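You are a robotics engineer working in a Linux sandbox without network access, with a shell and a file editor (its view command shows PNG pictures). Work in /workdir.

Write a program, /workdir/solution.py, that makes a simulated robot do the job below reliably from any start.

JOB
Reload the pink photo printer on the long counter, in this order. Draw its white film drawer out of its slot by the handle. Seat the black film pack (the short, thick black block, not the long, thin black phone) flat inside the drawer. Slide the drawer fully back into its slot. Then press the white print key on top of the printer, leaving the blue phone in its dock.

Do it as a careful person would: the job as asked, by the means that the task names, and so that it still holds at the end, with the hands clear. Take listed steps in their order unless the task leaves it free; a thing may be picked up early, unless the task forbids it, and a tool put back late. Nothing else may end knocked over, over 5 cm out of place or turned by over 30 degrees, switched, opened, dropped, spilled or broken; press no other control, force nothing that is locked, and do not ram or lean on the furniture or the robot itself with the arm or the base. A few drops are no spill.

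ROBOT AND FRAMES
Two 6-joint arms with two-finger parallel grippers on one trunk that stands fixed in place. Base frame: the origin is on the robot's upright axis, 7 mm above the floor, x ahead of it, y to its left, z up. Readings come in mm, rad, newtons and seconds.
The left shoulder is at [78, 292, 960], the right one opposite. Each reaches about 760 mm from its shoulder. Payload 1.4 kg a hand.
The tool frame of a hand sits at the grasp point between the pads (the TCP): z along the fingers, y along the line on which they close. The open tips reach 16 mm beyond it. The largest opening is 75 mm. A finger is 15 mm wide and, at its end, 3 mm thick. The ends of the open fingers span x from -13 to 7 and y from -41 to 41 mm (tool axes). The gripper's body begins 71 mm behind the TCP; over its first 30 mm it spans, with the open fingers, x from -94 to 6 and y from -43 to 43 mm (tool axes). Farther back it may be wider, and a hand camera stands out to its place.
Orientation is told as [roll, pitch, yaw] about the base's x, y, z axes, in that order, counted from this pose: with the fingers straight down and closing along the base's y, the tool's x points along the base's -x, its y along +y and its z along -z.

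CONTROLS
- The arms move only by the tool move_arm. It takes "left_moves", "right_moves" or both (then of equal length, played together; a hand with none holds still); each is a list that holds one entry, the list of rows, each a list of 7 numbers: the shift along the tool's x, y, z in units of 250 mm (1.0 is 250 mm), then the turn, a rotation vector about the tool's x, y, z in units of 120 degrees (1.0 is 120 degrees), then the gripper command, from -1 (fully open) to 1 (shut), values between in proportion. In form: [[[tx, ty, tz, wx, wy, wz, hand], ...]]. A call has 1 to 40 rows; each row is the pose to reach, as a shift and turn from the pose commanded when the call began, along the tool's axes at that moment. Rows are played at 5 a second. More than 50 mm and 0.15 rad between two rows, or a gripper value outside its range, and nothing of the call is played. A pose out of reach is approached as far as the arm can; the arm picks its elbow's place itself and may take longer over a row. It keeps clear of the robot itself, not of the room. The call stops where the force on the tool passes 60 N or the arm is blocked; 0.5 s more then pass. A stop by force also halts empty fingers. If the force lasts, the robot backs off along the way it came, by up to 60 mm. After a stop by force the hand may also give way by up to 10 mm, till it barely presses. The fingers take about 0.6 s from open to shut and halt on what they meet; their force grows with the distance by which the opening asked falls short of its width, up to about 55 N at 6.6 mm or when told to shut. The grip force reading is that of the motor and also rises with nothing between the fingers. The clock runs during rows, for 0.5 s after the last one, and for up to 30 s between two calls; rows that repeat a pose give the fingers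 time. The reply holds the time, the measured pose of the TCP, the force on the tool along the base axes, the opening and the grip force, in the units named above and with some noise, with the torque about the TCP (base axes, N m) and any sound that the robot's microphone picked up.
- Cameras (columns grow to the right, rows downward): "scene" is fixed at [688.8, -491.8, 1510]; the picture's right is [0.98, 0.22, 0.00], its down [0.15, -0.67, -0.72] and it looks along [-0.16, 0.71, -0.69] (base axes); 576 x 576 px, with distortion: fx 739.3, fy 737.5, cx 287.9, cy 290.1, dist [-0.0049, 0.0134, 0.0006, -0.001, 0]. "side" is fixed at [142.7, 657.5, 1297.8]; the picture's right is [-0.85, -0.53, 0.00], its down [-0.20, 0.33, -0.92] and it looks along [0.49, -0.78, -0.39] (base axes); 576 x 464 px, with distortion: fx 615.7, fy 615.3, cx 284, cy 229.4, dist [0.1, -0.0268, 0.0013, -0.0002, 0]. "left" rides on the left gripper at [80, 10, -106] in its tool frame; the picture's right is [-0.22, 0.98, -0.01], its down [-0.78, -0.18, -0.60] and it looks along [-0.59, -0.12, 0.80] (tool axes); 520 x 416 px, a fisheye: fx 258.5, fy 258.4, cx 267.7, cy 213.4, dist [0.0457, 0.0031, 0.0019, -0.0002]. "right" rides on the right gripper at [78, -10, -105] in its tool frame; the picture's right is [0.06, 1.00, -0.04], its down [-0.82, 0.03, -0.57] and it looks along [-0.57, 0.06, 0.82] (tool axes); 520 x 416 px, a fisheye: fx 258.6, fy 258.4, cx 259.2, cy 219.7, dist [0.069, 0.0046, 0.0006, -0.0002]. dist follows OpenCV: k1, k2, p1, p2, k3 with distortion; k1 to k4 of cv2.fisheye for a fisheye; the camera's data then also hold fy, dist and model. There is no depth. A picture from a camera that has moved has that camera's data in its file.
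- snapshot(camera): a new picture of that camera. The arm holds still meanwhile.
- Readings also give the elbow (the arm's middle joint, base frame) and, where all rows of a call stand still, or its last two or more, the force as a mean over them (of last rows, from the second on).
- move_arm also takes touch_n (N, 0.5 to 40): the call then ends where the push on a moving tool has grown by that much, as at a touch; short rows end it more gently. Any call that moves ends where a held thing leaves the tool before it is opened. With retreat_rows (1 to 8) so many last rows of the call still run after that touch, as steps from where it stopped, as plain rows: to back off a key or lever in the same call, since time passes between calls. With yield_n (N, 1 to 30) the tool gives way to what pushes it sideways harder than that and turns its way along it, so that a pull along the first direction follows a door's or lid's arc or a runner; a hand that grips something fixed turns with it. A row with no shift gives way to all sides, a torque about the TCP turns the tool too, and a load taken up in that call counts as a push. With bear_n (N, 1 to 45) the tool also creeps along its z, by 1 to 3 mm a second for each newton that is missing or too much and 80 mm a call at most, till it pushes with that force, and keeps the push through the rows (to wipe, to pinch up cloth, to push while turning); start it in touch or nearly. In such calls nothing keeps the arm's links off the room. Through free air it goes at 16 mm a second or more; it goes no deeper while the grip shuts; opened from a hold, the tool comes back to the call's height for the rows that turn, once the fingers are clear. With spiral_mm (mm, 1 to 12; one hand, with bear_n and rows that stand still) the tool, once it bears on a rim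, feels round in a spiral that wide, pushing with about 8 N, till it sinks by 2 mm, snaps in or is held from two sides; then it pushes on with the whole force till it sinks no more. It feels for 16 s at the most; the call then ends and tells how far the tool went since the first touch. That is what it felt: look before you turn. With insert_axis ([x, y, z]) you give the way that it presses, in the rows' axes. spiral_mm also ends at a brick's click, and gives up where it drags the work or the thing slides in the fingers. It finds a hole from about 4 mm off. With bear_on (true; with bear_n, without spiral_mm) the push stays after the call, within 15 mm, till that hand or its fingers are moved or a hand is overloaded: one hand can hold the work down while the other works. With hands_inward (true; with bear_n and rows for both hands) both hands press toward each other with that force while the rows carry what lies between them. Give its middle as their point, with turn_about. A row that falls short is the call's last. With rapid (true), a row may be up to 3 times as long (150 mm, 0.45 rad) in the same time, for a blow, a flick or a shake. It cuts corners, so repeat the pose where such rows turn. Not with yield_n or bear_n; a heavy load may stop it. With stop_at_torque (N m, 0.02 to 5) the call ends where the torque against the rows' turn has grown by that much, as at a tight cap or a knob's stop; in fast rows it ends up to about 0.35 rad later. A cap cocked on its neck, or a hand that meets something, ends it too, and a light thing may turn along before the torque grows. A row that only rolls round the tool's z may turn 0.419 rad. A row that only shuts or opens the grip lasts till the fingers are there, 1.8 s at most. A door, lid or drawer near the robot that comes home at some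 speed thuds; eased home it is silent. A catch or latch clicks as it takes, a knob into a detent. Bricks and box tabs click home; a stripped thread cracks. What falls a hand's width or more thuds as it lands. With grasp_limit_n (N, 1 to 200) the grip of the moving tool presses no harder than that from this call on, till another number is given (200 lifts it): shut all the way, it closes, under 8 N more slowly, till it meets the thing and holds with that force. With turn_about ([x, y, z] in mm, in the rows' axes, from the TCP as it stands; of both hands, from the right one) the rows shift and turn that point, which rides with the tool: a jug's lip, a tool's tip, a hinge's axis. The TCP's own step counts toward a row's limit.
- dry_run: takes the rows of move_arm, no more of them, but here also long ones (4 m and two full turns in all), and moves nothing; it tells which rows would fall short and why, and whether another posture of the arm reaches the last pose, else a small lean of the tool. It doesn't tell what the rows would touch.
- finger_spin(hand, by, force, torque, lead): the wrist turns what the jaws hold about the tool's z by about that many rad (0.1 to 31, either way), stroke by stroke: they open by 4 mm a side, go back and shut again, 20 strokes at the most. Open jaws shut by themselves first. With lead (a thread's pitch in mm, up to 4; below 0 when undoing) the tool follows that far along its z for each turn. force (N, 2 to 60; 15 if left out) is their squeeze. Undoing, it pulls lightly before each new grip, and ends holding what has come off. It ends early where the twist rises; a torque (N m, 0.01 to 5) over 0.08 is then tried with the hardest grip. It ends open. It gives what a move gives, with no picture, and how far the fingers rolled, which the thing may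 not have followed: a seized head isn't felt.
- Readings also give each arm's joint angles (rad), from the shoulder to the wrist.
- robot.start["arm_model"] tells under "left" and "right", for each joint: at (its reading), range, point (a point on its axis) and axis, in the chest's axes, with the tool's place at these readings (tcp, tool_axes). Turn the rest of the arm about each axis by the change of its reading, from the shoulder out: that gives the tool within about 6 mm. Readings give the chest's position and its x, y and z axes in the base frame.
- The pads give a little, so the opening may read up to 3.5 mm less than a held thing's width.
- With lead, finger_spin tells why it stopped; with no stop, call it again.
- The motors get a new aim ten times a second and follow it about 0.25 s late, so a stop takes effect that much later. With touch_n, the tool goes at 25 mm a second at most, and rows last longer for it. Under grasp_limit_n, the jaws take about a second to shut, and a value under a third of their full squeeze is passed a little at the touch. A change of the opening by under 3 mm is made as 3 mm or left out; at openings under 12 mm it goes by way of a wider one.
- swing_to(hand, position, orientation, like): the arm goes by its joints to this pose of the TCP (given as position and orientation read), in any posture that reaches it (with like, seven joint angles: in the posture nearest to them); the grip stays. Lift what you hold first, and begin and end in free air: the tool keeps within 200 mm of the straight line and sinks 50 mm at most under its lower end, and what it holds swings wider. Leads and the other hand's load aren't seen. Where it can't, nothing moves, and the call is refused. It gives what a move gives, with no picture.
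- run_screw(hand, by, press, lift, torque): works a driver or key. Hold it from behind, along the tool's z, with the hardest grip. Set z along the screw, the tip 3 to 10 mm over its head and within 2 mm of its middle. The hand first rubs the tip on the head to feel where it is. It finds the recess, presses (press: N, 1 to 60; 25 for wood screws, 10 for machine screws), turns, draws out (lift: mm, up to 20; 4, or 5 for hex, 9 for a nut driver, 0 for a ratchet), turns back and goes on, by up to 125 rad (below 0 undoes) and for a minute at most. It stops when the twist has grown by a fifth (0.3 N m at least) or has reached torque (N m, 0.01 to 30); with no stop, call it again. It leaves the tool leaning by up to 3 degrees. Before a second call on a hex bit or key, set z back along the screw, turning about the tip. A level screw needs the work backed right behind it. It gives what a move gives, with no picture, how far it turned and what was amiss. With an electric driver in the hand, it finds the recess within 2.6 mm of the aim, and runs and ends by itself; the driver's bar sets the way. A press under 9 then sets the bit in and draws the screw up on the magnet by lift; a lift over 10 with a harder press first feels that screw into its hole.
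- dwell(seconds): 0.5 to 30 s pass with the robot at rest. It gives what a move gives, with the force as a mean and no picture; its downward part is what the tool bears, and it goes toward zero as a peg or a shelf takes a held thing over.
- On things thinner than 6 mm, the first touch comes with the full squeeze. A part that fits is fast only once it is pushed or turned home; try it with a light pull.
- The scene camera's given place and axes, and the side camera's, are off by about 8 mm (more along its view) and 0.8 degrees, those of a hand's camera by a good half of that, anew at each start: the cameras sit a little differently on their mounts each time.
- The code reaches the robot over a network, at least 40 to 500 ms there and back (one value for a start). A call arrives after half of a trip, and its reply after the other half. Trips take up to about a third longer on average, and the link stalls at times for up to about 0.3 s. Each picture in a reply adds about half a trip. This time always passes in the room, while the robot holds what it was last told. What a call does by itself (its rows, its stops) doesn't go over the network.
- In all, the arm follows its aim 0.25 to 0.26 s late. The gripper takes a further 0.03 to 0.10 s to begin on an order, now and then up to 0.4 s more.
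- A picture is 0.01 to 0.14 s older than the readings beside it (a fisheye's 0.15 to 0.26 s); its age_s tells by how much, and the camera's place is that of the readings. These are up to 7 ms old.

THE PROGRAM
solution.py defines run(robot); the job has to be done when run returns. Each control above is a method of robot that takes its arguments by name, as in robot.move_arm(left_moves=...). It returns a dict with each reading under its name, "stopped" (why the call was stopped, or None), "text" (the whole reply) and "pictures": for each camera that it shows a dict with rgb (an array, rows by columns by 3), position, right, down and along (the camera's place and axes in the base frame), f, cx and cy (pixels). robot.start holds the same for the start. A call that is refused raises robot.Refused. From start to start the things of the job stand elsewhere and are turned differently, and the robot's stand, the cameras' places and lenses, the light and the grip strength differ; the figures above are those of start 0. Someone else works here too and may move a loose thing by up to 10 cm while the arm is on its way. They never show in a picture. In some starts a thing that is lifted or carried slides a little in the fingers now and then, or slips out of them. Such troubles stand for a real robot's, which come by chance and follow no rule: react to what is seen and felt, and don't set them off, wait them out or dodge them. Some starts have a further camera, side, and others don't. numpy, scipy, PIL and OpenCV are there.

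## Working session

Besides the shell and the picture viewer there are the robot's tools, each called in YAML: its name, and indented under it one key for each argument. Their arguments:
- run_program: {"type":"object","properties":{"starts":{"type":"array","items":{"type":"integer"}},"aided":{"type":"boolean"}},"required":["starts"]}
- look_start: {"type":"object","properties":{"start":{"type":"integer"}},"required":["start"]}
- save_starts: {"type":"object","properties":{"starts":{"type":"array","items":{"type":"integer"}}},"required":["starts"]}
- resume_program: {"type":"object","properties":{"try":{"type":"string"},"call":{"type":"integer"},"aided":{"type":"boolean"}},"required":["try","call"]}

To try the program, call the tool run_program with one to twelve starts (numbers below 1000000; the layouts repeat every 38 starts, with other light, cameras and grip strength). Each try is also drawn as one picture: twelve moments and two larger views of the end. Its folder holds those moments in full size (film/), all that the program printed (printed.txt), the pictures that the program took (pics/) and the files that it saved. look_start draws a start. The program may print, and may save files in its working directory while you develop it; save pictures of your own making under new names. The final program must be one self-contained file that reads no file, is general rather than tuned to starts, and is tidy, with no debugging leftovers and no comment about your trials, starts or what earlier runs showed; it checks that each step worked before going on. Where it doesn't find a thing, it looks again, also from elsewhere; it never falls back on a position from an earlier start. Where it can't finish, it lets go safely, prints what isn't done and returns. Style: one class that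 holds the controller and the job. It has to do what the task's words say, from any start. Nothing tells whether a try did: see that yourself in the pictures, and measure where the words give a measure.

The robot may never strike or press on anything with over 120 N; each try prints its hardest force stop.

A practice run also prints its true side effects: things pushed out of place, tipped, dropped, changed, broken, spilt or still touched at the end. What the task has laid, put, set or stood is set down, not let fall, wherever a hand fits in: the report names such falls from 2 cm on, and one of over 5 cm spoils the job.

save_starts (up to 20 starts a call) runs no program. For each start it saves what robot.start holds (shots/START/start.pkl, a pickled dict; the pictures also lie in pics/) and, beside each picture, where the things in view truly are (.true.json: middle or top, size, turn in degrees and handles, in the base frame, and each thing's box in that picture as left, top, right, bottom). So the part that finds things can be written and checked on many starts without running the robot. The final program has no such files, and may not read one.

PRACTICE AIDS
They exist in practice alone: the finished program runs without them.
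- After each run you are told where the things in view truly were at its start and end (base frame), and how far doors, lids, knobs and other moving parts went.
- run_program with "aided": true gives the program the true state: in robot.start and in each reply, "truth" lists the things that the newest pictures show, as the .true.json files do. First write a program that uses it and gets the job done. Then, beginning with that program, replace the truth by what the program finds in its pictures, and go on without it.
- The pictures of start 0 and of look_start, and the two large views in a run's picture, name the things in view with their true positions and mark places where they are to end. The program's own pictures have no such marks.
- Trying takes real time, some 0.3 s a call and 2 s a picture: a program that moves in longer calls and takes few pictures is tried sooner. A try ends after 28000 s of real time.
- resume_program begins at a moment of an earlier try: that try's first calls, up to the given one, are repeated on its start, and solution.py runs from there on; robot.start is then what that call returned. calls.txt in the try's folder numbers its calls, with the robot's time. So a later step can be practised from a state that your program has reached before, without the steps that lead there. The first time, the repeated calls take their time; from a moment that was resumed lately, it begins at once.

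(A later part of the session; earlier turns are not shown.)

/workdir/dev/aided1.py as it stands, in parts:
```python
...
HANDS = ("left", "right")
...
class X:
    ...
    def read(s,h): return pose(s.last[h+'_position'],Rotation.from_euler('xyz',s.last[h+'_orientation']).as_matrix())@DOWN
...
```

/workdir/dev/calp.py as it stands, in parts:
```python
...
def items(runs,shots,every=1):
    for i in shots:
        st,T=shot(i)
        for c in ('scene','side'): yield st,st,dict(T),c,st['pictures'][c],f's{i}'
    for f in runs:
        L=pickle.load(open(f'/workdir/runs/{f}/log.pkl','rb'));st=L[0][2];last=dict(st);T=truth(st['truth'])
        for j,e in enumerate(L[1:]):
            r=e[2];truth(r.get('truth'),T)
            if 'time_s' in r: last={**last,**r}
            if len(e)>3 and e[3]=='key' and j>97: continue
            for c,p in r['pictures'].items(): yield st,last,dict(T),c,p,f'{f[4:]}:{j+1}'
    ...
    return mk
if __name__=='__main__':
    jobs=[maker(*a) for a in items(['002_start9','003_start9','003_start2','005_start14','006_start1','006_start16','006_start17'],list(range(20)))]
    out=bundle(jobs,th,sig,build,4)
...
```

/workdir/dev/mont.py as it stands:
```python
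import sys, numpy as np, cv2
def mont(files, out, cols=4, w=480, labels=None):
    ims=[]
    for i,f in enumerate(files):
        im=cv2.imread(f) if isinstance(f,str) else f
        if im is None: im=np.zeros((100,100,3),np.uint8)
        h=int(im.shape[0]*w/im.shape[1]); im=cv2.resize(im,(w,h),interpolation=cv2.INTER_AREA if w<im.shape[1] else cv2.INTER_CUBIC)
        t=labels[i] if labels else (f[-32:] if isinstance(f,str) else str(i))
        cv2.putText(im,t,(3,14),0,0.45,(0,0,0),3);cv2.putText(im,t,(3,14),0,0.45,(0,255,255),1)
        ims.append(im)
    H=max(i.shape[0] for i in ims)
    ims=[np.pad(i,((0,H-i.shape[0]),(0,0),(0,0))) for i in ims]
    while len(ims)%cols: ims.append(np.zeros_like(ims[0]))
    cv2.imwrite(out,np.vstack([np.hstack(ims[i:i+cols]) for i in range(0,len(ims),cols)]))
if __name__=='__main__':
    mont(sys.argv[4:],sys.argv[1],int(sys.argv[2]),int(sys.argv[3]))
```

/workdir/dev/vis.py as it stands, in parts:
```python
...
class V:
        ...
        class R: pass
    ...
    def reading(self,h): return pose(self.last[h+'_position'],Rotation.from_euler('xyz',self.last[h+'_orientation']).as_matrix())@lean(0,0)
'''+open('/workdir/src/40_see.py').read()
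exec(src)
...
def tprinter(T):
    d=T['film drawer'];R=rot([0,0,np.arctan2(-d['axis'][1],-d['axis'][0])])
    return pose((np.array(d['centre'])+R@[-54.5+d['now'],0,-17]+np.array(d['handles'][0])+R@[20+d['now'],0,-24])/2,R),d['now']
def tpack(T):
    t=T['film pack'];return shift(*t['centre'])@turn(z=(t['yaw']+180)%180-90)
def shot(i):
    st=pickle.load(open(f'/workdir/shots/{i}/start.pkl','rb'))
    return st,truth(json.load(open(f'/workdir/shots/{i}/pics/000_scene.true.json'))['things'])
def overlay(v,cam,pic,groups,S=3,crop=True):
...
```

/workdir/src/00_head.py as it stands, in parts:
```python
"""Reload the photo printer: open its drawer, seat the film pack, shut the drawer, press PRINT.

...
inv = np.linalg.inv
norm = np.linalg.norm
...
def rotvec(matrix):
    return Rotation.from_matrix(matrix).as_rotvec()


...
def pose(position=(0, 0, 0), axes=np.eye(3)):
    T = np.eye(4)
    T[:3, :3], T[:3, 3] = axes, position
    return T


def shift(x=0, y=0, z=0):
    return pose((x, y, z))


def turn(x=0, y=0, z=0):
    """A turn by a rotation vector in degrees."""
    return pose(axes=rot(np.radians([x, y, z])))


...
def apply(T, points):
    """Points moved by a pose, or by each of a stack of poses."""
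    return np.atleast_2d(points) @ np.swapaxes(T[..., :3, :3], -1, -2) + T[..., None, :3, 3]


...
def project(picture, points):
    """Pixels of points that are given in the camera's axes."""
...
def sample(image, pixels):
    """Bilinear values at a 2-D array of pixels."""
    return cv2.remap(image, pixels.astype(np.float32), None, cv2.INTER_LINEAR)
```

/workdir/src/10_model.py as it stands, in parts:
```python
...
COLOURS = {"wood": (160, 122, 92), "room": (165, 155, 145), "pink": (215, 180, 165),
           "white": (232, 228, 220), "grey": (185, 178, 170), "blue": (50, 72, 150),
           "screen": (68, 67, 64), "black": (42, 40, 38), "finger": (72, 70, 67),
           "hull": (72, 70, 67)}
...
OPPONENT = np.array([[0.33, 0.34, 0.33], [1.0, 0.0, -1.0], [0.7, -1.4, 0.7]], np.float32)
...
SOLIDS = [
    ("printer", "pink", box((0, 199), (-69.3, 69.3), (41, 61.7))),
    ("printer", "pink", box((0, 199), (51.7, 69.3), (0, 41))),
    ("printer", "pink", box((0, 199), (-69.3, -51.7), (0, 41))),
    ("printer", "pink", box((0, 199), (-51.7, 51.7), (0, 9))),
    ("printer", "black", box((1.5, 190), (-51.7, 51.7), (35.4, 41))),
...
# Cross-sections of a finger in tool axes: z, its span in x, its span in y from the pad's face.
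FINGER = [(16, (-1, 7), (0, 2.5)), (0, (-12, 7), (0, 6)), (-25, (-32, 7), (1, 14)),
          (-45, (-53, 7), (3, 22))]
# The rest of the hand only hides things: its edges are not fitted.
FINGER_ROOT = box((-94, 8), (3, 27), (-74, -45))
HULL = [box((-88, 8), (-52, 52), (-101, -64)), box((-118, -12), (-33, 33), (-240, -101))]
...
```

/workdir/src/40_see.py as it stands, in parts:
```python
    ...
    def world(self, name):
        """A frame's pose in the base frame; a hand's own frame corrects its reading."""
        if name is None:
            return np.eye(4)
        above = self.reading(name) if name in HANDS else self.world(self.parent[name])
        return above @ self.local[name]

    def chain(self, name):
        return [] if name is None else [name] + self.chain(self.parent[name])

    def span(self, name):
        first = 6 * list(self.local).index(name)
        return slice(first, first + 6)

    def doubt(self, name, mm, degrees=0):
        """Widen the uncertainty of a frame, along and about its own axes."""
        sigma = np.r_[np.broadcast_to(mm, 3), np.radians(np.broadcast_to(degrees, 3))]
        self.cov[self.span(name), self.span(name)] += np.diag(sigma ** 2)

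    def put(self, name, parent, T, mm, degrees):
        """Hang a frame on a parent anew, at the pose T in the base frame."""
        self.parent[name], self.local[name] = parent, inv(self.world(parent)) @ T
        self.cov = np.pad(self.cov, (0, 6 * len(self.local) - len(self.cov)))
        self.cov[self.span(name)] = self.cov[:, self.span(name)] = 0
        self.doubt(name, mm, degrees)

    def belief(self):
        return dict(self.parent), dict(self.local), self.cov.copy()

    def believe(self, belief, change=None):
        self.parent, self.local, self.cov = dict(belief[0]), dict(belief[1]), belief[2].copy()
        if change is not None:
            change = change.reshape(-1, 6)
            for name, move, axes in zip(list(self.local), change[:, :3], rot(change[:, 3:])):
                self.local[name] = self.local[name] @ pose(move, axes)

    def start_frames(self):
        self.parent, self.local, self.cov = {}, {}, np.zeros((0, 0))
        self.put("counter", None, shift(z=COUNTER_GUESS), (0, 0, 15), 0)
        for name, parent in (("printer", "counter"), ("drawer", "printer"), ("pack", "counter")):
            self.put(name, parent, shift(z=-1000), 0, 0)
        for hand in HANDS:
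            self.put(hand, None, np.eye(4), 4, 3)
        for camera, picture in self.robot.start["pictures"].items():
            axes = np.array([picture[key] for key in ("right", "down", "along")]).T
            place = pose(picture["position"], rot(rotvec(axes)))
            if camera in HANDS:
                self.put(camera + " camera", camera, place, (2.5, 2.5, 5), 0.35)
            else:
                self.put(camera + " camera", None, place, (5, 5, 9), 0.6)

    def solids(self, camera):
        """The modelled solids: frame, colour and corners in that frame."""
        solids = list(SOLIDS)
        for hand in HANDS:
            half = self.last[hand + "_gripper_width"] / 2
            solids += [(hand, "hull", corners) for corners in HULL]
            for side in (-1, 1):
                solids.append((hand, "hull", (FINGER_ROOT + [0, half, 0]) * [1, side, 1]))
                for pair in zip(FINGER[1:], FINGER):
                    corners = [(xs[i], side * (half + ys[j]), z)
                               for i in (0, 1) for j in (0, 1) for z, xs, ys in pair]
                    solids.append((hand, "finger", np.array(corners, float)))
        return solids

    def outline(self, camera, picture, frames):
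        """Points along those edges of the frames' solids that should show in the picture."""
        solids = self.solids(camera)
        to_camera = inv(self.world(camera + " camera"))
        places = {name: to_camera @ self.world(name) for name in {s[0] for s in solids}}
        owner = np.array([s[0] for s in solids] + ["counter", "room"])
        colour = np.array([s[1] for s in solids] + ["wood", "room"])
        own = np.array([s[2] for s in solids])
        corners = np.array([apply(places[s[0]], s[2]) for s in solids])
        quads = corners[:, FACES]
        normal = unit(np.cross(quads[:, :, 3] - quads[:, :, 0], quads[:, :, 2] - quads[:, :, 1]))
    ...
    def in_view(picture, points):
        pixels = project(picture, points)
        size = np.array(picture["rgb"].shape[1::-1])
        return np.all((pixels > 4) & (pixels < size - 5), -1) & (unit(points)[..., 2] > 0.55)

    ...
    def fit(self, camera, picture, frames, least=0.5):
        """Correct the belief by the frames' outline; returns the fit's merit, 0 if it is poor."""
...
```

View /workdir/view/a.png

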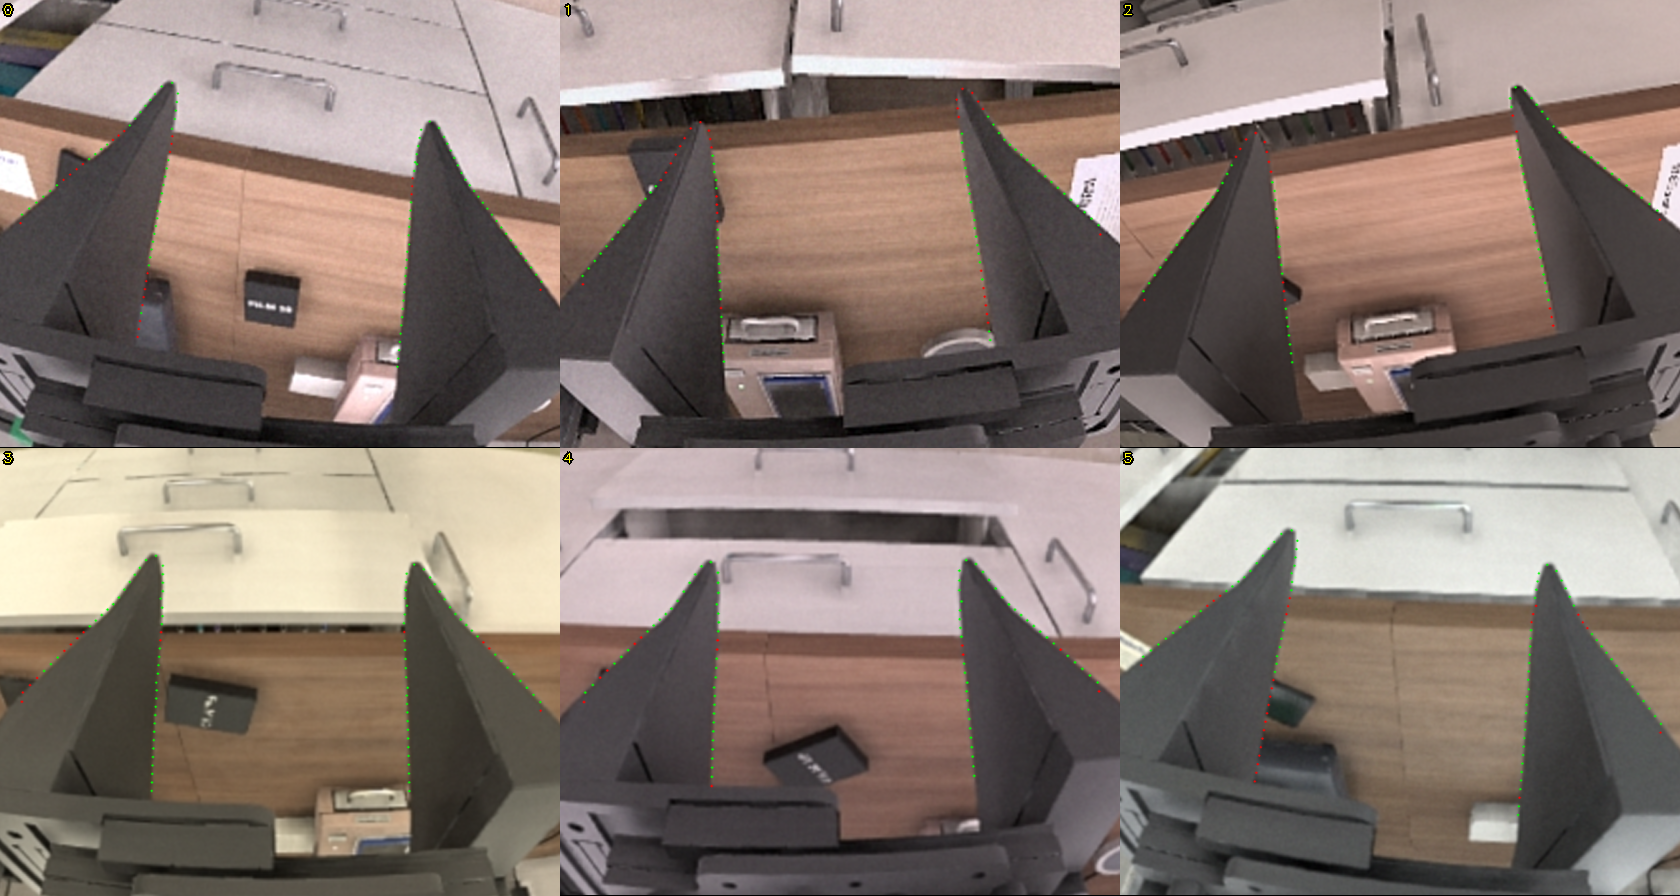

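```bash
cd /workdir && python3 - <<'E'
s=open('src/10_model.py').read()
a=s.index('FINGER = [');b=s.index('# The rest of the hand')
s=s[:a]+'''FINGER = [(18, (2, 4), (0, 3.5)), (10, (-11.3, 6), (0, 4)), (-9, (-24.3, 7), (0, 6.2)),
          (-42, (-45.6, 7), (0, 19.5))]
'''+s[b:]
s=s.replace('(-74, -45))','(-74, -42))')
open('src/10_model.py','w').write(s)
E
cd dev && cat > herr.py <<'E'
from cal import *
from calp import items
for f in ['003_start2','005_start14']:
    v=None
    for st,last,T,c,p,n in items([f],[]):
        if v is None:
            v=V(st)
            for h in HANDS: v.fit(h,st['pictures'][h],[h],.4)
            b=v.belief()
        if c not in HANDS: continue
        v.believe(b);v.last=last;P,s=tprinter(T)
        v.put('counter',None,shift(z=P[2,3]),0,0);v.put('printer','counter',P,0,0);v.put('drawer','printer',P@shift(-s),0,0)
        v.put('pack','counter',tpack(T),(.5,.5,.3),(0,0,.5))
        m=v.fit(c,p,['printer','drawer']+(['pack'] if T['film pack']['centre'][2]<P[2,3]+11 else []))
        if not m: continue
        W,M=v.world(c),v.reading(c);sd=np.sqrt(np.diag(v.cov)[v.span(c)])
        print(n,c[0],'%.2f'%m,M[:3,3].astype(int),'base',W[:3,3]-M[:3,3],np.degrees(rotvec(W[:3,:3]@M[:3,:3].T)),'tool',v.local[c][:3,3],np.degrees(rotvec(v.local[c][:3,:3])),'sd %.1f %.1f'%(sd[:3].max(),np.degrees(sd[3:].max())))
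E
python3 herr.py
```

```text
start2:4 l 0.79 [671 105 855] base [-2.5  5.  -6.3] [-3.6  1.2  1.9] tool [ 5.6 -6.1  1.8] [ 0.7 -1.1 -4.1] sd 0.8 0.3
start2:7 l 0.78 [691 101 836] base [-2.5  6.  -6.5] [-3.5  1.7  2.1] tool [ 6.5 -6.2  1.7] [ 1.1 -0.9 -4.2] sd 0.7 0.3
start2:11 l 0.75 [704  99 827] base [-2.4  6.4 -6.6] [-3.5  1.6  2.2] tool [ 7.  -6.2  1.7] [ 1.  -0.7 -4.2] sd 0.7 0.3
start2:14 l 0.74 [706  98 829] base [-2.   7.1 -6.5] [-3.4  1.6  1.7] tool [ 7.5 -6.   1.7] [ 1.  -1.  -3.9] sd 0.7 0.3
start2:16 l 0.70 [674  95 829] base [-1.7  8.6 -6.5] [-3.3  1.8  1.6] tool [ 9.  -6.   1.5] [ 1.1 -0.9 -3.8] sd 0.7 0.3
start2:18 l 0.71 [615  92 829] base [-0.4  8.  -7. ] [-3.4  1.6  1.8] tool [ 8.6 -5.6  2.8] [ 0.9 -0.8 -4. ] sd 0.8 0.3
start2:20 l 0.78 [596  92 828] base [-0.3  7.8 -6.5] [-3.4  1.6  1.9] tool [ 8.4 -5.1  2.5] [ 0.9 -0.8 -4.1] sd 0.9 0.3
start2:25 l 0.80 [557 101 838] base [-1.5  6.2 -7.6] [-3.4  1.7  2.3] tool [ 6.9 -6.4  3.1] [ 1.  -0.7 -4.3] sd 1.0 0.3
start2:27 l 0.79 [556 103 883] base [-2.9  5.3 -8.6] [-3.5  1.6  2.2] tool [ 6.  -8.   3.1] [ 1.  -0.9 -4.3] sd 0.9 0.3
start2:29 l 0.77 [666  82 865] base [-3.   6.6 -6.1] [-3.4  1.5  2.6] tool [ 7.  -6.   2.1] [ 0.9 -1.2 -4.3] sd 0.6 0.3
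start2:31 l 0.76 [667  91 881] base [-3.7  4.5 -6.1] [-3.3  1.4  2.7] tool [ 7.  -4.3  2. ] [ 1.1 -0.7 -4.3] sd 0.7 0.3
start2:33 l 0.76 [662  89 891] base [-0.6  5.9 -5.6] [-4.   1.4  2.3] tool [6.3 3.6 3.6] [ 1.8  0.7 -4.4] sd 0.7 0.3
start2:35 l 0.69 [660  97 857] base [-2.3  2.8 -5.5] [-3.9  1.6  2.2] tool [6.2 0.3 2.3] [ 1.8  0.9 -4.3] sd 0.7 0.3
start2:37 l 0.68 [671 103 845] base [-2.3  3.8 -4.2] [-3.9  1.1  2.1] tool [5.8 1.7 1.2] [ 1.5  0.5 -4.4] sd 0.6 0.3
start2:39 l 0.74 [668  97 861] base [-2.5  4.4 -0.6] [-3.8  1.8  2.4] tool [ 1.4  4.5 -1.8] [ 1.3  1.3 -4.5] sd 0.6 0.3
start2:41 l 0.76 [683 112 864] base [-1.5  5.9  1.2] [-4.1  1.4  1.8] tool [-4.6  2.8 -3. ] [ 0.3  2.  -4.3] sd 0.6 0.3
start2:43 l 0.88 [ 517  329 1011] base [-3.8  0.7 -4.8] [-4.1 -0.1  3.7] tool [ 4.7 -1.9  3.5] [ 2.9 -0.5 -4.7] sd 2.2 0.4
start2:48 r 0.69 [546 -81 959] base [-14.5  -8.8  -8.9] [-5.   3.8  1.2] tool [19.  -0.   1.3] [ 1.6  5.8 -2.1] sd 1.5 0.4
start2:50 r 0.68 [592 -21 921] base [-13.  -11.8 -16.8] [-5.4  2.8  0.6] tool [23.9 -1.6  3.7] [ 1.7  5.6 -1.9] sd 0.8 0.3
start14:2 l 0.86 [ 441  199 1009] base [ 1.9  2.1 -0.6] [-3.  -1.4 -1.3] tool [-1.1  2.6  0.9] [ 2.7 -2.1  0.8] sd 2.4 0.4
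start14:4 r 0.81 [ 441 -200 1008] base [0.4 4.2 5.7] [-2.3 -0.5  0.7] tool [-2.6  3.9 -5.3] [ 2.1  0.1 -1.2] sd 2.9 0.6
start14:9 l 0.87 [673  74 887] base [-6.3 -1.1  5.3] [-0.8 -1.7 -1.9] tool [-3.   0.1 -7.8] [-1.6 -1.9  1. ] sd 0.8 0.4
start14:14 l 0.82 [701  67 831] base [-5.1  1.7  5.5] [-0.7 -1.6 -1.1] tool [-0.1  1.1 -7.6] [-1.6 -1.3  0.5] sd 0.7 0.4
start14:18 l 0.79 [717  62 817] base [-6.4  0.1  5.5] [-0.7 -1.5 -1.5] tool [-1.9  0.2 -8.3] [-1.4 -1.6  0.7] sd 0.6 0.3
start14:20 l 0.84 [607  64 817] base [-4.8  1.3  5.6] [-0.8 -1.4 -1.2] tool [-0.4  1.4 -7.4] [-1.4 -1.5  0.5] sd 0.9 0.3
start14:23 l 0.84 [581  71 831] base [-4.6 -0.7  4.8] [-0.9 -1.5 -1. ] tool [-2.2  0.8 -6.3] [-1.5 -1.3  0.3] sd 0.8 0.3
start14:26 l 0.81 [499 -96 878] base [-4.7  0.5  1.1] [-1.8 -0.1 -1.6] tool [ 2.5  0.2 -4.1] [ 2.5 -0.1 -0.2] sd 1.0 0.3
start14:31 l 0.82 [531 -97 837] base [-6.6 -0.7  0.9] [-2.  -0.5 -2.1] tool [ 3.9 -1.1 -5.4] [ 2.8 -0.6  0. ] sd 0.8 0.3
start14:35 l 0.72 [530 -98 808] base [-6.9  0.7  1. ] [-1.7 -0.2 -2.1] tool [ 4.1  0.4 -5.7] [ 2.7 -0.3  0.3] sd 0.9 0.3
start14:40 l 0.78 [528 -96 857] base [-3.3  0.1 -1.6] [-1.4 -0.3 -1.6] tool [ 3.5 -0.1 -1.2] [ 2.1 -0.4  0.1] sd 2.0 0.5
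start14:46 l 0.84 [669  62 863] base [-4.3 -1.7  0.9] [-1.2 -0.7 -1.7] tool [ 2.3 -1.8 -3.7] [ 2.  -0.8  0.4] sd 0.6 0.3
start14:47 r 0.69 [ 378 -379  998] base [-0.2 -0.1 -0.2] [-2.5 -1.2  1.3] tool [0.3 0.  0.2] [ 2.5 -0.1 -1.8] sd 4.0 1.3
start14:58 l 0.82 [668  65 833] base [-5.4 -0.6  3.7] [-1.1 -1.2 -1.7] tool [ 1.1 -0.8 -6.4] [ 2.  -1.3  0.4] sd 0.6 0.3
start14:60 l 0.85 [668  66 817] base [-5.4 -0.6  4.4] [-1.4 -1.1 -1.8] tool [ 0.6 -0.7 -6.9] [ 2.2 -1.1  0.3] sd 0.6 0.4
start14:64 l 0.81 [668  65 852] base [-5.5 -1.   2.6] [-1.  -0.7 -1.8] tool [ 1.9 -1.2 -5.7] [ 2.  -0.8  0.5] sd 0.6 0.3
start14:66 l 0.82 [615  66 883] base [-4.   0.8  3.8] [-1.2 -0.9 -1.6] tool [ 0.1  0.6 -5.6] [ 2.  -1.   0.3] sd 0.8 0.3
start14:69 l 0.84 [578  77 892] base [-5.5 -0.5  4.6] [-1.  -1.6 -1.5] tool [-2.1  0.1 -6.8] [-1.5 -1.8  0.5] sd 0.9 0.4
start14:71 l 0.79 [592  74 832] base [-6.8 -1.6  6.6] [-0.7 -1.4 -1.5] tool [-3.8  0.9 -8.8] [-1.3 -1.6  0.8] sd 0.9 0.4
start14:75 l 0.73 [709  65 817] base [-7.1 -0.7  5.9] [-0.7 -1.5 -1.4] tool [-2.9  0.1 -8.8] [-1.4 -1.5  0.7] sd 0.6 0.3
start14:77 l 0.70 [715  64 818] base [-7.  -1.3  5.9] [-0.7 -1.5 -1.5] tool [-3.4  0.1 -8.5] [-1.4 -1.6  0.8] sd 0.6 0.3
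start14:79 l 0.78 [718  65 818] base [-7.3 -1.5  5.7] [-0.8 -1.4 -1.5] tool [-3.7 -0.3 -8.6] [-1.4 -1.6  0.6] sd 0.6 0.3
start14:83 l 0.81 [681  78 912] base [-5.1  0.9  4.7] [-0.7 -1.6 -1.5] tool [-0.8  0.3 -7. ] [-1.5 -1.6  0.8] sd 0.8 0.4
start14:85 l 0.78 [735  19 902] base [-5.9  4.4  7.9] [-0.8 -1.  -1.3] tool [ 2.2  5.1 -9.3] [-1.2 -1.4  0.1] sd 0.6 0.3
start14:93 l 0.83 [759  19 876] base [-6.1 -1.4  1.9] [-0.2 -1.3 -1.6] tool [-3.4 -0.  -5.6] [-1.3 -1.4  0.8] sd 0.6 0.3
start14:96 l 0.81 [759  18 861] base [-5.4 -0.9  2.8] [-0.2 -1.5 -1.6] tool [-2.7  1.1 -5.4] [-1.5 -1.4  0.9] sd 0.6 0.3
start14:98 l 0.81 [759  18 860] base [-5.3 -1.3  3.7] [-0.3 -1.6 -1.6] tool [-3.1  1.9 -5.5] [-1.6 -1.4  0.8] sd 0.6 0.3
start14:111 l 0.91 [ 437  198 1007] base [ 0.5 -1.1  0.2] [-2.4 -1.4 -1.1] tool [-0.8 -0.9 -0. ] [ 2.1 -2.   0.7] sd 3.9 1.4
```

```bash
cd /workdir && python3 - <<'E'
s=open('src/40_see.py').read()
s=s.replace('''        """A frame's pose in the base frame; a hand's own frame corrects its reading."""
        if name is None:
            return np.eye(4)
        above = self.reading(name) if name in HANDS else self.world(self.parent[name])
        return above @ self.local[name]
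''','''        """A frame's pose in the base frame. An arm's frame corrects the reading of its hand."""
        if name is None:
            return np.eye(4)
        above = self.world(self.parent[name])
        if name in HANDS:
            return above @ pose(axes=self.reading(name)[:3, :3])
        if name.endswith(" arm"):
            above = pose(self.reading(name.split()[0])[:3, 3])
        return above @ self.local[name]
''')
s=s.replace('''            self.put(hand, None, np.eye(4), 4, 3)
''','''            self.put(hand + " arm", None, np.eye(4), 7, 3)
            self.put(hand, hand + " arm", np.eye(4), 0, 0)
''')
s+='''    def candidates(self, camera, picture, thing):
        """Likely poses of a thing: its top view is matched with the picture laid on the counter."""
        frames, height, headings = THINGS[thing]
        to_camera = inv(self.world(camera + " camera"))
        tone = np.log(cv2.GaussianBlur(picture["rgb"], (0, 0), 1) + np.float32(15)) @ OPPONENT.T
        hidden = np.zeros(tone.shape[:2], np.uint8)
        for frame, _, corners in self.solids():
            seen = apply(to_camera @ self.world(frame), corners)
            if frame not in frames and self.in_view(picture, seen).any():
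                cv2.fillConvexPoly(hidden, cv2.convexHull(project(picture, seen).astype(np.int32)), 1)
        grid = np.stack(np.meshgrid(*[np.arange(*span, CELL) for span in SEARCH_AREA], height), -1)[:, :, 0]
        seen = apply(to_camera @ self.world("counter"), grid)
        pixels = project(picture, seen)
        shown = self.in_view(picture, seen) & (sample(hidden, pixels) == 0)
        if not shown.any():
            return []
        top = sample(tone, pixels)
        top[~shown] = np.median(top[shown], 0)
        solids = sorted((s for s in SOLIDS if s[0] in frames), key=lambda s: s[2][:, 2].max())
        middle = solids[-1][2].mean(0)
        found = []
        for heading in headings:
            shapes = [apply(turn(z=heading), s[2] - middle)[:, :2] / CELL for s in solids]
            low, high = np.min(shapes, (0, 1)).round() - 4, np.max(shapes, (0, 1)).round() + 4
            view = np.full((*(high - low + 1).astype(int)[::-1], 3), COLOURS["wood"], np.uint8)
            for solid, shape in zip(solids, shapes):
                cv2.fillConvexPoly(view, cv2.convexHull((shape - low).round().astype(np.int32)), COLOURS[solid[1]])
            view = np.log(cv2.GaussianBlur(view, (0, 0), 0.8) + np.float32(15)) @ OPPONENT.T
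            likeness = cv2.matchTemplate(top, view, cv2.TM_CCOEFF_NORMED)
            contrast = cv2.matchTemplate(top, view, cv2.TM_CCOEFF) / np.sum((view - view.mean((0, 1))) ** 2)
            score = np.maximum(likeness, 0) * np.clip(contrast / 0.4, 0, 1)
            for row, column in np.argwhere((score > 0.25) & (score == cv2.dilate(score, np.ones((9, 9))))):
                x, y = grid[row, column, :2] - low * CELL
                found.append((score[row, column], shift(x, y) @ turn(z=heading)))
        best = []
        for _, T in sorted(found, key=lambda item: -item[0]):
            if len(best) < 4 and all(norm(T[:2, 3] - other[:2, 3]) > 40 for other in best):
                best.append(T)
                self.scores.append(_)  #DEV
        bottom = min(s[2][:, 2].min() for s in solids)
        return [self.world("counter") @ T @ shift(-middle[0], -middle[1], -bottom) for T in best]

'''
s=s.replace('def solids(self, camera):','def solids(self):').replace('self.solids(camera)','self.solids()')
open('src/40_see.py','w').write(s)
s=open('src/10_model.py').read()
s+='''# What is searched for: its frames, the height at which its top view is matched, its headings.
THINGS = {"printer": (("printer", "drawer"), 66, range(-30, 31, 10)),
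          "pack": (("pack",), 11, range(-90, 90, 15))}
SEARCH_AREA = ((340, 1100), (-560, 560))
CELL = 4
COUNTER_GUESS = 800
COUNTER_REACH = 360
'''
open('src/10_model.py','w').write(s)
E
cd dev && cat > tsearch.py <<'E'
from vis import *
from multiprocessing import Pool
def job(i):
    st,T=shot(i);v=V(st);out=[]
    for h in HANDS: v.fit(h,st['pictures'][h],[h],.4)
    P,s=tprinter(T);K=tpack(T);b0=v.belief()
    for thing,G in (('printer',P),('pack',K)):
        for c,p in st['pictures'].items():
            v.believe(b0)
            if thing=='pack':
                v.put('counter',None,shift(z=P[2,3]),(0,0,4),0);v.put('printer','counter',P,(5,5,0),(0,0,1));v.put('drawer','printer',P,0,0);v.fit(c,p,('printer','drawer'))
            b=v.belief();v.scores=[];t=time.time();C=v.candidates(c,p,thing);t=time.time()-t;R=[]
            for X,sc in zip(C,v.scores):
                v.believe(b);v.put(thing,'counter',X,(9,9,0),(0,0,7))
                if thing=='printer': v.put('drawer','printer',X,(2,0,0),0)
                for n in v.chain(c+' camera')+['counter']: v.cov[v.span(n)]=0;v.cov[:,v.span(n)]=0
                v.doubt('counter',(0,0,8))
                m=v.fit(c,p,THINGS[thing][0],0.01);e=norm(v.world(thing)[:2,3]-G[:2,3])
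                n=len(v.dev[0]['w']) if v.dev else 0
                R.append((sc,m,n,e))
            out.append((i,thing,c,R,t))
    return out
if __name__=='__main__':
    O=sum(Pool(2).map(job,list(range(20))+list(range(38,58))),[]);pickle.dump(O,open('/tmp/search.pkl','wb'))
    for thing in THINGS:
        for cs in (('scene',),('side',),HANDS):
            lim=60 if cs==HANDS else 40;print(thing,cs)
            print(' '.join('%d:%s/%s'%(i,'%02d(%d)'%max([(100*r[1],r[2]) for r in R if r[3]<lim],default=(0,0)),'%02d(%d)'%max([(100*r[1],r[2]) for r in R if r[3]>=lim],default=(0,0))) for i,t,c,R,_ in O if t==thing and c in cs))
    print(np.mean([o[4] for o in O]))
E
time python3 tsearch.py
```

```text
printer ('scene',)
0:91(424)/22(328) 1:88(280)/25(259) 2:86(286)/35(387) 3:88(355)/20(305) 4:93(295)/24(240) 5:86(291)/18(221) 6:89(418)/19(270) 7:91(370)/34(270) 8:87(327)/35(289) 9:80(444)/33(419) 10:84(434)/33(343) 11:80(355)/34(386) 12:86(314)/34(340) 13:85(309)/39(245) 14:87(298)/38(286) 15:88(452)/18(391) 16:89(339)/24(282) 17:85(287)/00(0) 18:90(383)/14(326) 19:90(273)/29(222) 38:90(339)/25(281) 39:91(286)/27(226) 40:90(418)/23(336) 41:84(420)/29(394) 42:92(254)/37(215) 43:86(320)/32(266) 44:80(389)/28(348) 45:70(419)/29(349) 46:91(276)/17(278) 47:75(260)/33(386) 48:84(273)/26(230) 49:88(440)/19(329) 50:88(363)/33(268) 51:75(424)/34(305) 52:82(399)/33(248) 53:82(439)/19(314) 54:90(339)/21(304) 55:87(362)/28(302) 56:90(354)/25(279) 57:90(355)/35(248)
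printer ('side',)
0:93(295)/36(228) 1:86(204)/48(219) 2:84(203)/17(211) 3:93(283)/30(219) 4:75(99)/36(99) 5:90(307)/37(222) 6:92(206)/25(177) 7:86(201)/30(143) 8:85(274)/00(0) 9:88(260)/30(168) 10:81(262)/29(111) 11:87(213)/17(216) 12:90(203)/31(183) 13:74(205)/30(221) 14:83(242)/30(220) 15:80(155)/43(136) 16:83(279)/12(199) 17:89(230)/34(262) 18:86(366)/32(254) 19:90(296)/38(237) 38:71(270)/18(346) 39:92(297)/36(188) 40:78(293)/37(321) 41:81(278)/26(207) 42:90(299)/31(238) 43:87(337)/25(236) 44:83(266)/28(244) 45:83(289)/24(199) 46:89(292)/35(286) 47:93(242)/37(223) 48:00(0)/79(122) 49:81(230)/00(0) 50:82(122)/25(159) 51:00(0)/73(69) 52:91(261)/24(217) 53:84(76)/31(76) 54:85(157)/19(94) 55:91(245)/31(212) 56:00(0)/79(167) 57:84(299)/54(242)
printer ('left', 'right')
0:00(0)/30(83) 0:00(0)/31(216) 1:00(0)/45(95) 1:00(0)/00(0) 2:00(0)/23(98) 2:00(0)/31(158) 3:00(0)/00(0) 3:00(0)/00(0) 4:00(0)/19(103) 4:00(0)/41(139) 5:00(0)/38(130) 5:00(0)/00(0) 6:00(0)/29(62) 6:00(0)/14(180) 7:00(0)/00(0) 7:00(0)/21(176) 8:00(0)/00(0) 8:00(0)/00(0) 9:00(0)/38(106) 9:00(0)/00(0) 10:00(0)/26(116) 10:00(0)/26(198) 11:00(0)/14(229) 11:00(0)/00(0) 12:00(0)/30(114) 12:00(0)/00(0) 13:00(0)/25(146) 13:00(0)/40(161) 14:00(0)/00(0) 14:00(0)/24(104) 15:00(0)/22(95) 15:00(0)/21(164) 16:00(0)/00(0) 16:00(0)/00(0) 17:00(0)/10(274) 17:00(0)/49(51) 18:60(126)/22(220) 18:00(0)/00(0) 19:00(0)/32(149) 19:00(0)/32(128) 38:00(0)/24(112) 38:00(0)/39(185) 39:00(0)/46(126) 39:00(0)/00(0) 40:00(0)/00(0) 40:00(0)/32(163) 41:00(0)/00(0) 41:00(0)/00(0) 42:00(0)/00(0) 42:00(0)/00(0) 43:00(0)/27(88) 43:00(0)/00(0) 44:00(0)/35(97) 44:00(0)/00(0) 45:00(0)/00(0) 45:00(0)/00(0) 46:00(0)/22(97) 46:00(0)/12(163) 47:00(0)/37(132) 47:00(0)/00(0) 48:00(0)/20(166) 48:00(0)/00(0) 49:00(0)/00(0) 49:00(0)/22(78) 50:00(0)/34(48) 50:00(0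)/00(0) 51:00(0)/00(0) 51:00(0)/00(0) 52:00(0)/21(81) 52:00(0)/00(0) 53:00(0)/15(154) 53:00(0)/19(144) 54:52(91)/14(146) 54:00(0)/00(0) 55:00(0)/26(109) 55:00(0)/00(0) 56:00(0)/23(151) 56:00(0)/00(0) 57:00(0)/32(79) 57:00(0)/44(68)
pack ('scene',)
0:88(60)/31(64) 1:92(41)/49(64) 2:84(53)/56(54) 3:93(65)/39(42) 4:91(76)/54(40) 5:45(31)/42(24) 6:95(44)/50(34) 7:94(66)/44(37) 8:94(42)/64(40) 9:95(56)/64(50) 10:69(78)/45(43) 11:94(56)/67(48) 12:93(79)/44(40) 13:93(63)/50(36) 14:71(67)/53(46) 15:94(67)/47(82) 16:82(50)/71(29) 17:89(69)/59(21) 18:87(53)/60(25) 19:76(40)/72(50) 38:80(57)/36(46) 39:88(34)/64(59) 40:84(70)/52(39) 41:82(72)/71(46) 42:74(58)/39(33) 43:87(48)/50(32) 44:80(62)/55(52) 45:96(56)/58(52) 46:97(52)/84(35) 47:90(53)/73(50) 48:81(45)/72(36) 49:78(63)/42(44) 50:81(46)/56(33) 51:87(51)/59(47) 52:90(58)/52(57) 53:83(77)/46(45) 54:35(55)/33(36) 55:93(64)/49(46) 56:90(54)/39(39) 57:80(59)/40(56)
pack ('side',)
0:93(46)/62(28) 1:32(52)/46(36) 2:54(30)/42(22) 3:39(36)/64(20) 4:52(20)/61(20) 5:78(50)/57(30) 6:92(35)/46(28) 7:92(30)/55(12) 8:89(42)/43(35) 9:90(47)/73(27) 10:93(45)/77(20) 11:86(27)/59(28) 12:88(35)/47(20) 13:83(35)/64(34) 14:79(51)/65(16) 15:92(27)/42(32) 16:75(47)/49(34) 17:79(35)/46(31) 18:93(53)/52(35) 19:92(47)/50(30) 38:82(45)/57(20) 39:87(45)/45(32) 40:90(50)/65(35) 41:77(39)/66(20) 42:43(44)/48(30) 43:79(47)/65(26) 44:41(50)/56(27) 45:82(50)/68(28) 46:48(43)/42(32) 47:89(34)/58(28) 48:49(18)/51(20) 49:87(33)/61(37) 50:94(18)/74(16) 51:87(16)/66(16) 52:42(43)/35(26) 53:00(0)/00(0) 54:86(24)/50(21) 55:94(43)/51(31) 56:91(24)/34(16) 57:90(41)/68(19)
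pack ('left', 'right')
0:68(17)/41(29) 0:90(29)/59(22) 1:55(23)/49(21) 1:00(0)/59(23) 2:94(31)/49(29) 2:00(0)/62(18) 3:82(33)/44(30) 3:53(22)/80(16) 4:89(31)/45(20) 4:90(21)/58(16) 5:36(20)/62(30) 5:00(0)/63(22) 6:92(21)/54(12) 6:88(20)/66(13) 7:91(25)/59(27) 7:00(0)/46(19) 8:00(0)/90(29) 8:00(0)/61(19) 9:00(0)/75(42) 9:00(0)/62(20) 10:86(27)/94(18) 10:00(0)/70(22) 11:97(27)/00(0) 11:00(0)/54(12) 12:00(0)/68(26) 12:62(20)/37(24) 13:89(31)/40(24) 13:00(0)/57(19) 14:84(37)/66(33) 14:00(0)/43(19) 15:89(22)/39(17) 15:00(0)/75(23) 16:00(0)/58(33) 16:77(26)/57(22) 17:88(27)/38(33) 17:00(0)/61(18) 18:51(29)/46(43) 18:94(28)/66(20) 19:77(38)/30(32) 19:65(35)/58(15) 38:00(0)/41(33) 38:63(20)/60(20) 39:35(26)/66(24) 39:30(22)/56(22) 40:47(29)/32(28) 40:00(0)/60(21) 41:93(23)/31(60) 41:00(0)/71(19) 42:93(30)/00(0) 42:00(0)/36(28) 43:48(20)/64(28) 43:73(21)/55(21) 44:00(0)/79(13) 44:71(25)/54(22) 45:93(27)/63(31) 45:00(0)/54(23) 46:85(39)/36(29) 46:48(26)/50(18) 47:00(0)/74(46) 47:00(0)/73(12) 48:00(0)/80(17) 48:00(0)/67(21) 49:94(22)/29(25) 49:00(0)/70(20) 50:00(0)/66(25) 50:00(0)/77(16) 51:00(0)/50(20) 51:95(18)/00(0) 52:94(27)/66(33) 52:49(21)/62(22) 53:35(35)/56(24) 53:00(0)/58(17) 54:34(21)/66(38) 54:56(30)/65(20) 55:88(30)/44(38) 55:00(0)/51(24) 56:00(0)/59(20) 56:92(28)/52(21) 57:00(0)/65(16) 57:81(15)/39(13)
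0.10187162905931473
real	0m37.864s
user	1m13.242s
sys	0m0.954s
```

```bash
cd /workdir/dev && cat > tshow.py <<'E'
from vis import *
O=pickle.load(open('/tmp/search.pkl','rb'))
L=[(r[1],r[3],i,c,j) for i,t,c,R,_ in O if t=='pack' for j,r in enumerate(R)]
good=sorted([l for l in L if l[1]<40 and l[3]=='scene'])[:5]+sorted([l for l in L if l[1]<40 and l[3]=='side'])[:5]
bad=sorted([l for l in L if l[1]>60 and l[3]=='scene'])[::-1][:5]+sorted([l for l in L if l[1]>60 and l[3] in HANDS])[::-1][:5]
ims=[];lab=[]
for m,e,i,c,j in good+bad:
    st,T=shot(i);v=V(st);p=st['pictures'][c]
    for h in HANDS: v.fit(h,st['pictures'][h],[h],.4)
    P,s=tprinter(T);v.put('counter',None,shift(z=P[2,3]),(0,0,4),0);v.put('printer','counter',P,(5,5,0),(0,0,1));v.put('drawer','printer',P,0,0);v.fit(c,p,('printer','drawer'))
    v.scores=[];X=v.candidates(c,p,'pack')[j];v.put('pack','counter',X,(9,9,0),(0,0,7))
    for n in v.chain(c+' camera')+['counter']: v.cov[v.span(n)]=0;v.cov[:,v.span(n)]=0
    v.doubt('counter',(0,0,8));m=v.fit(c,p,('pack',),.01)
    im=overlay(v,c,p,[('pack',)],S=4,crop=False);x,y=(project(p,apply(inv(v.world(c+' camera')),X[:3,3]))[0]*4).astype(int);r=300 if c=='scene' else 200
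    ims.append(np.pad(im,((r,r),(r,r),(0,0)))[y:y+2*r,x:x+2*r]);lab.append('%d %s m%.2f s%.2f e%d'%(i,c,m,v.scores[j],e))
mont(ims,'/workdir/view/a.png',5,360,lab)
E
python3 tshow.py
```

```text
(no output)
```

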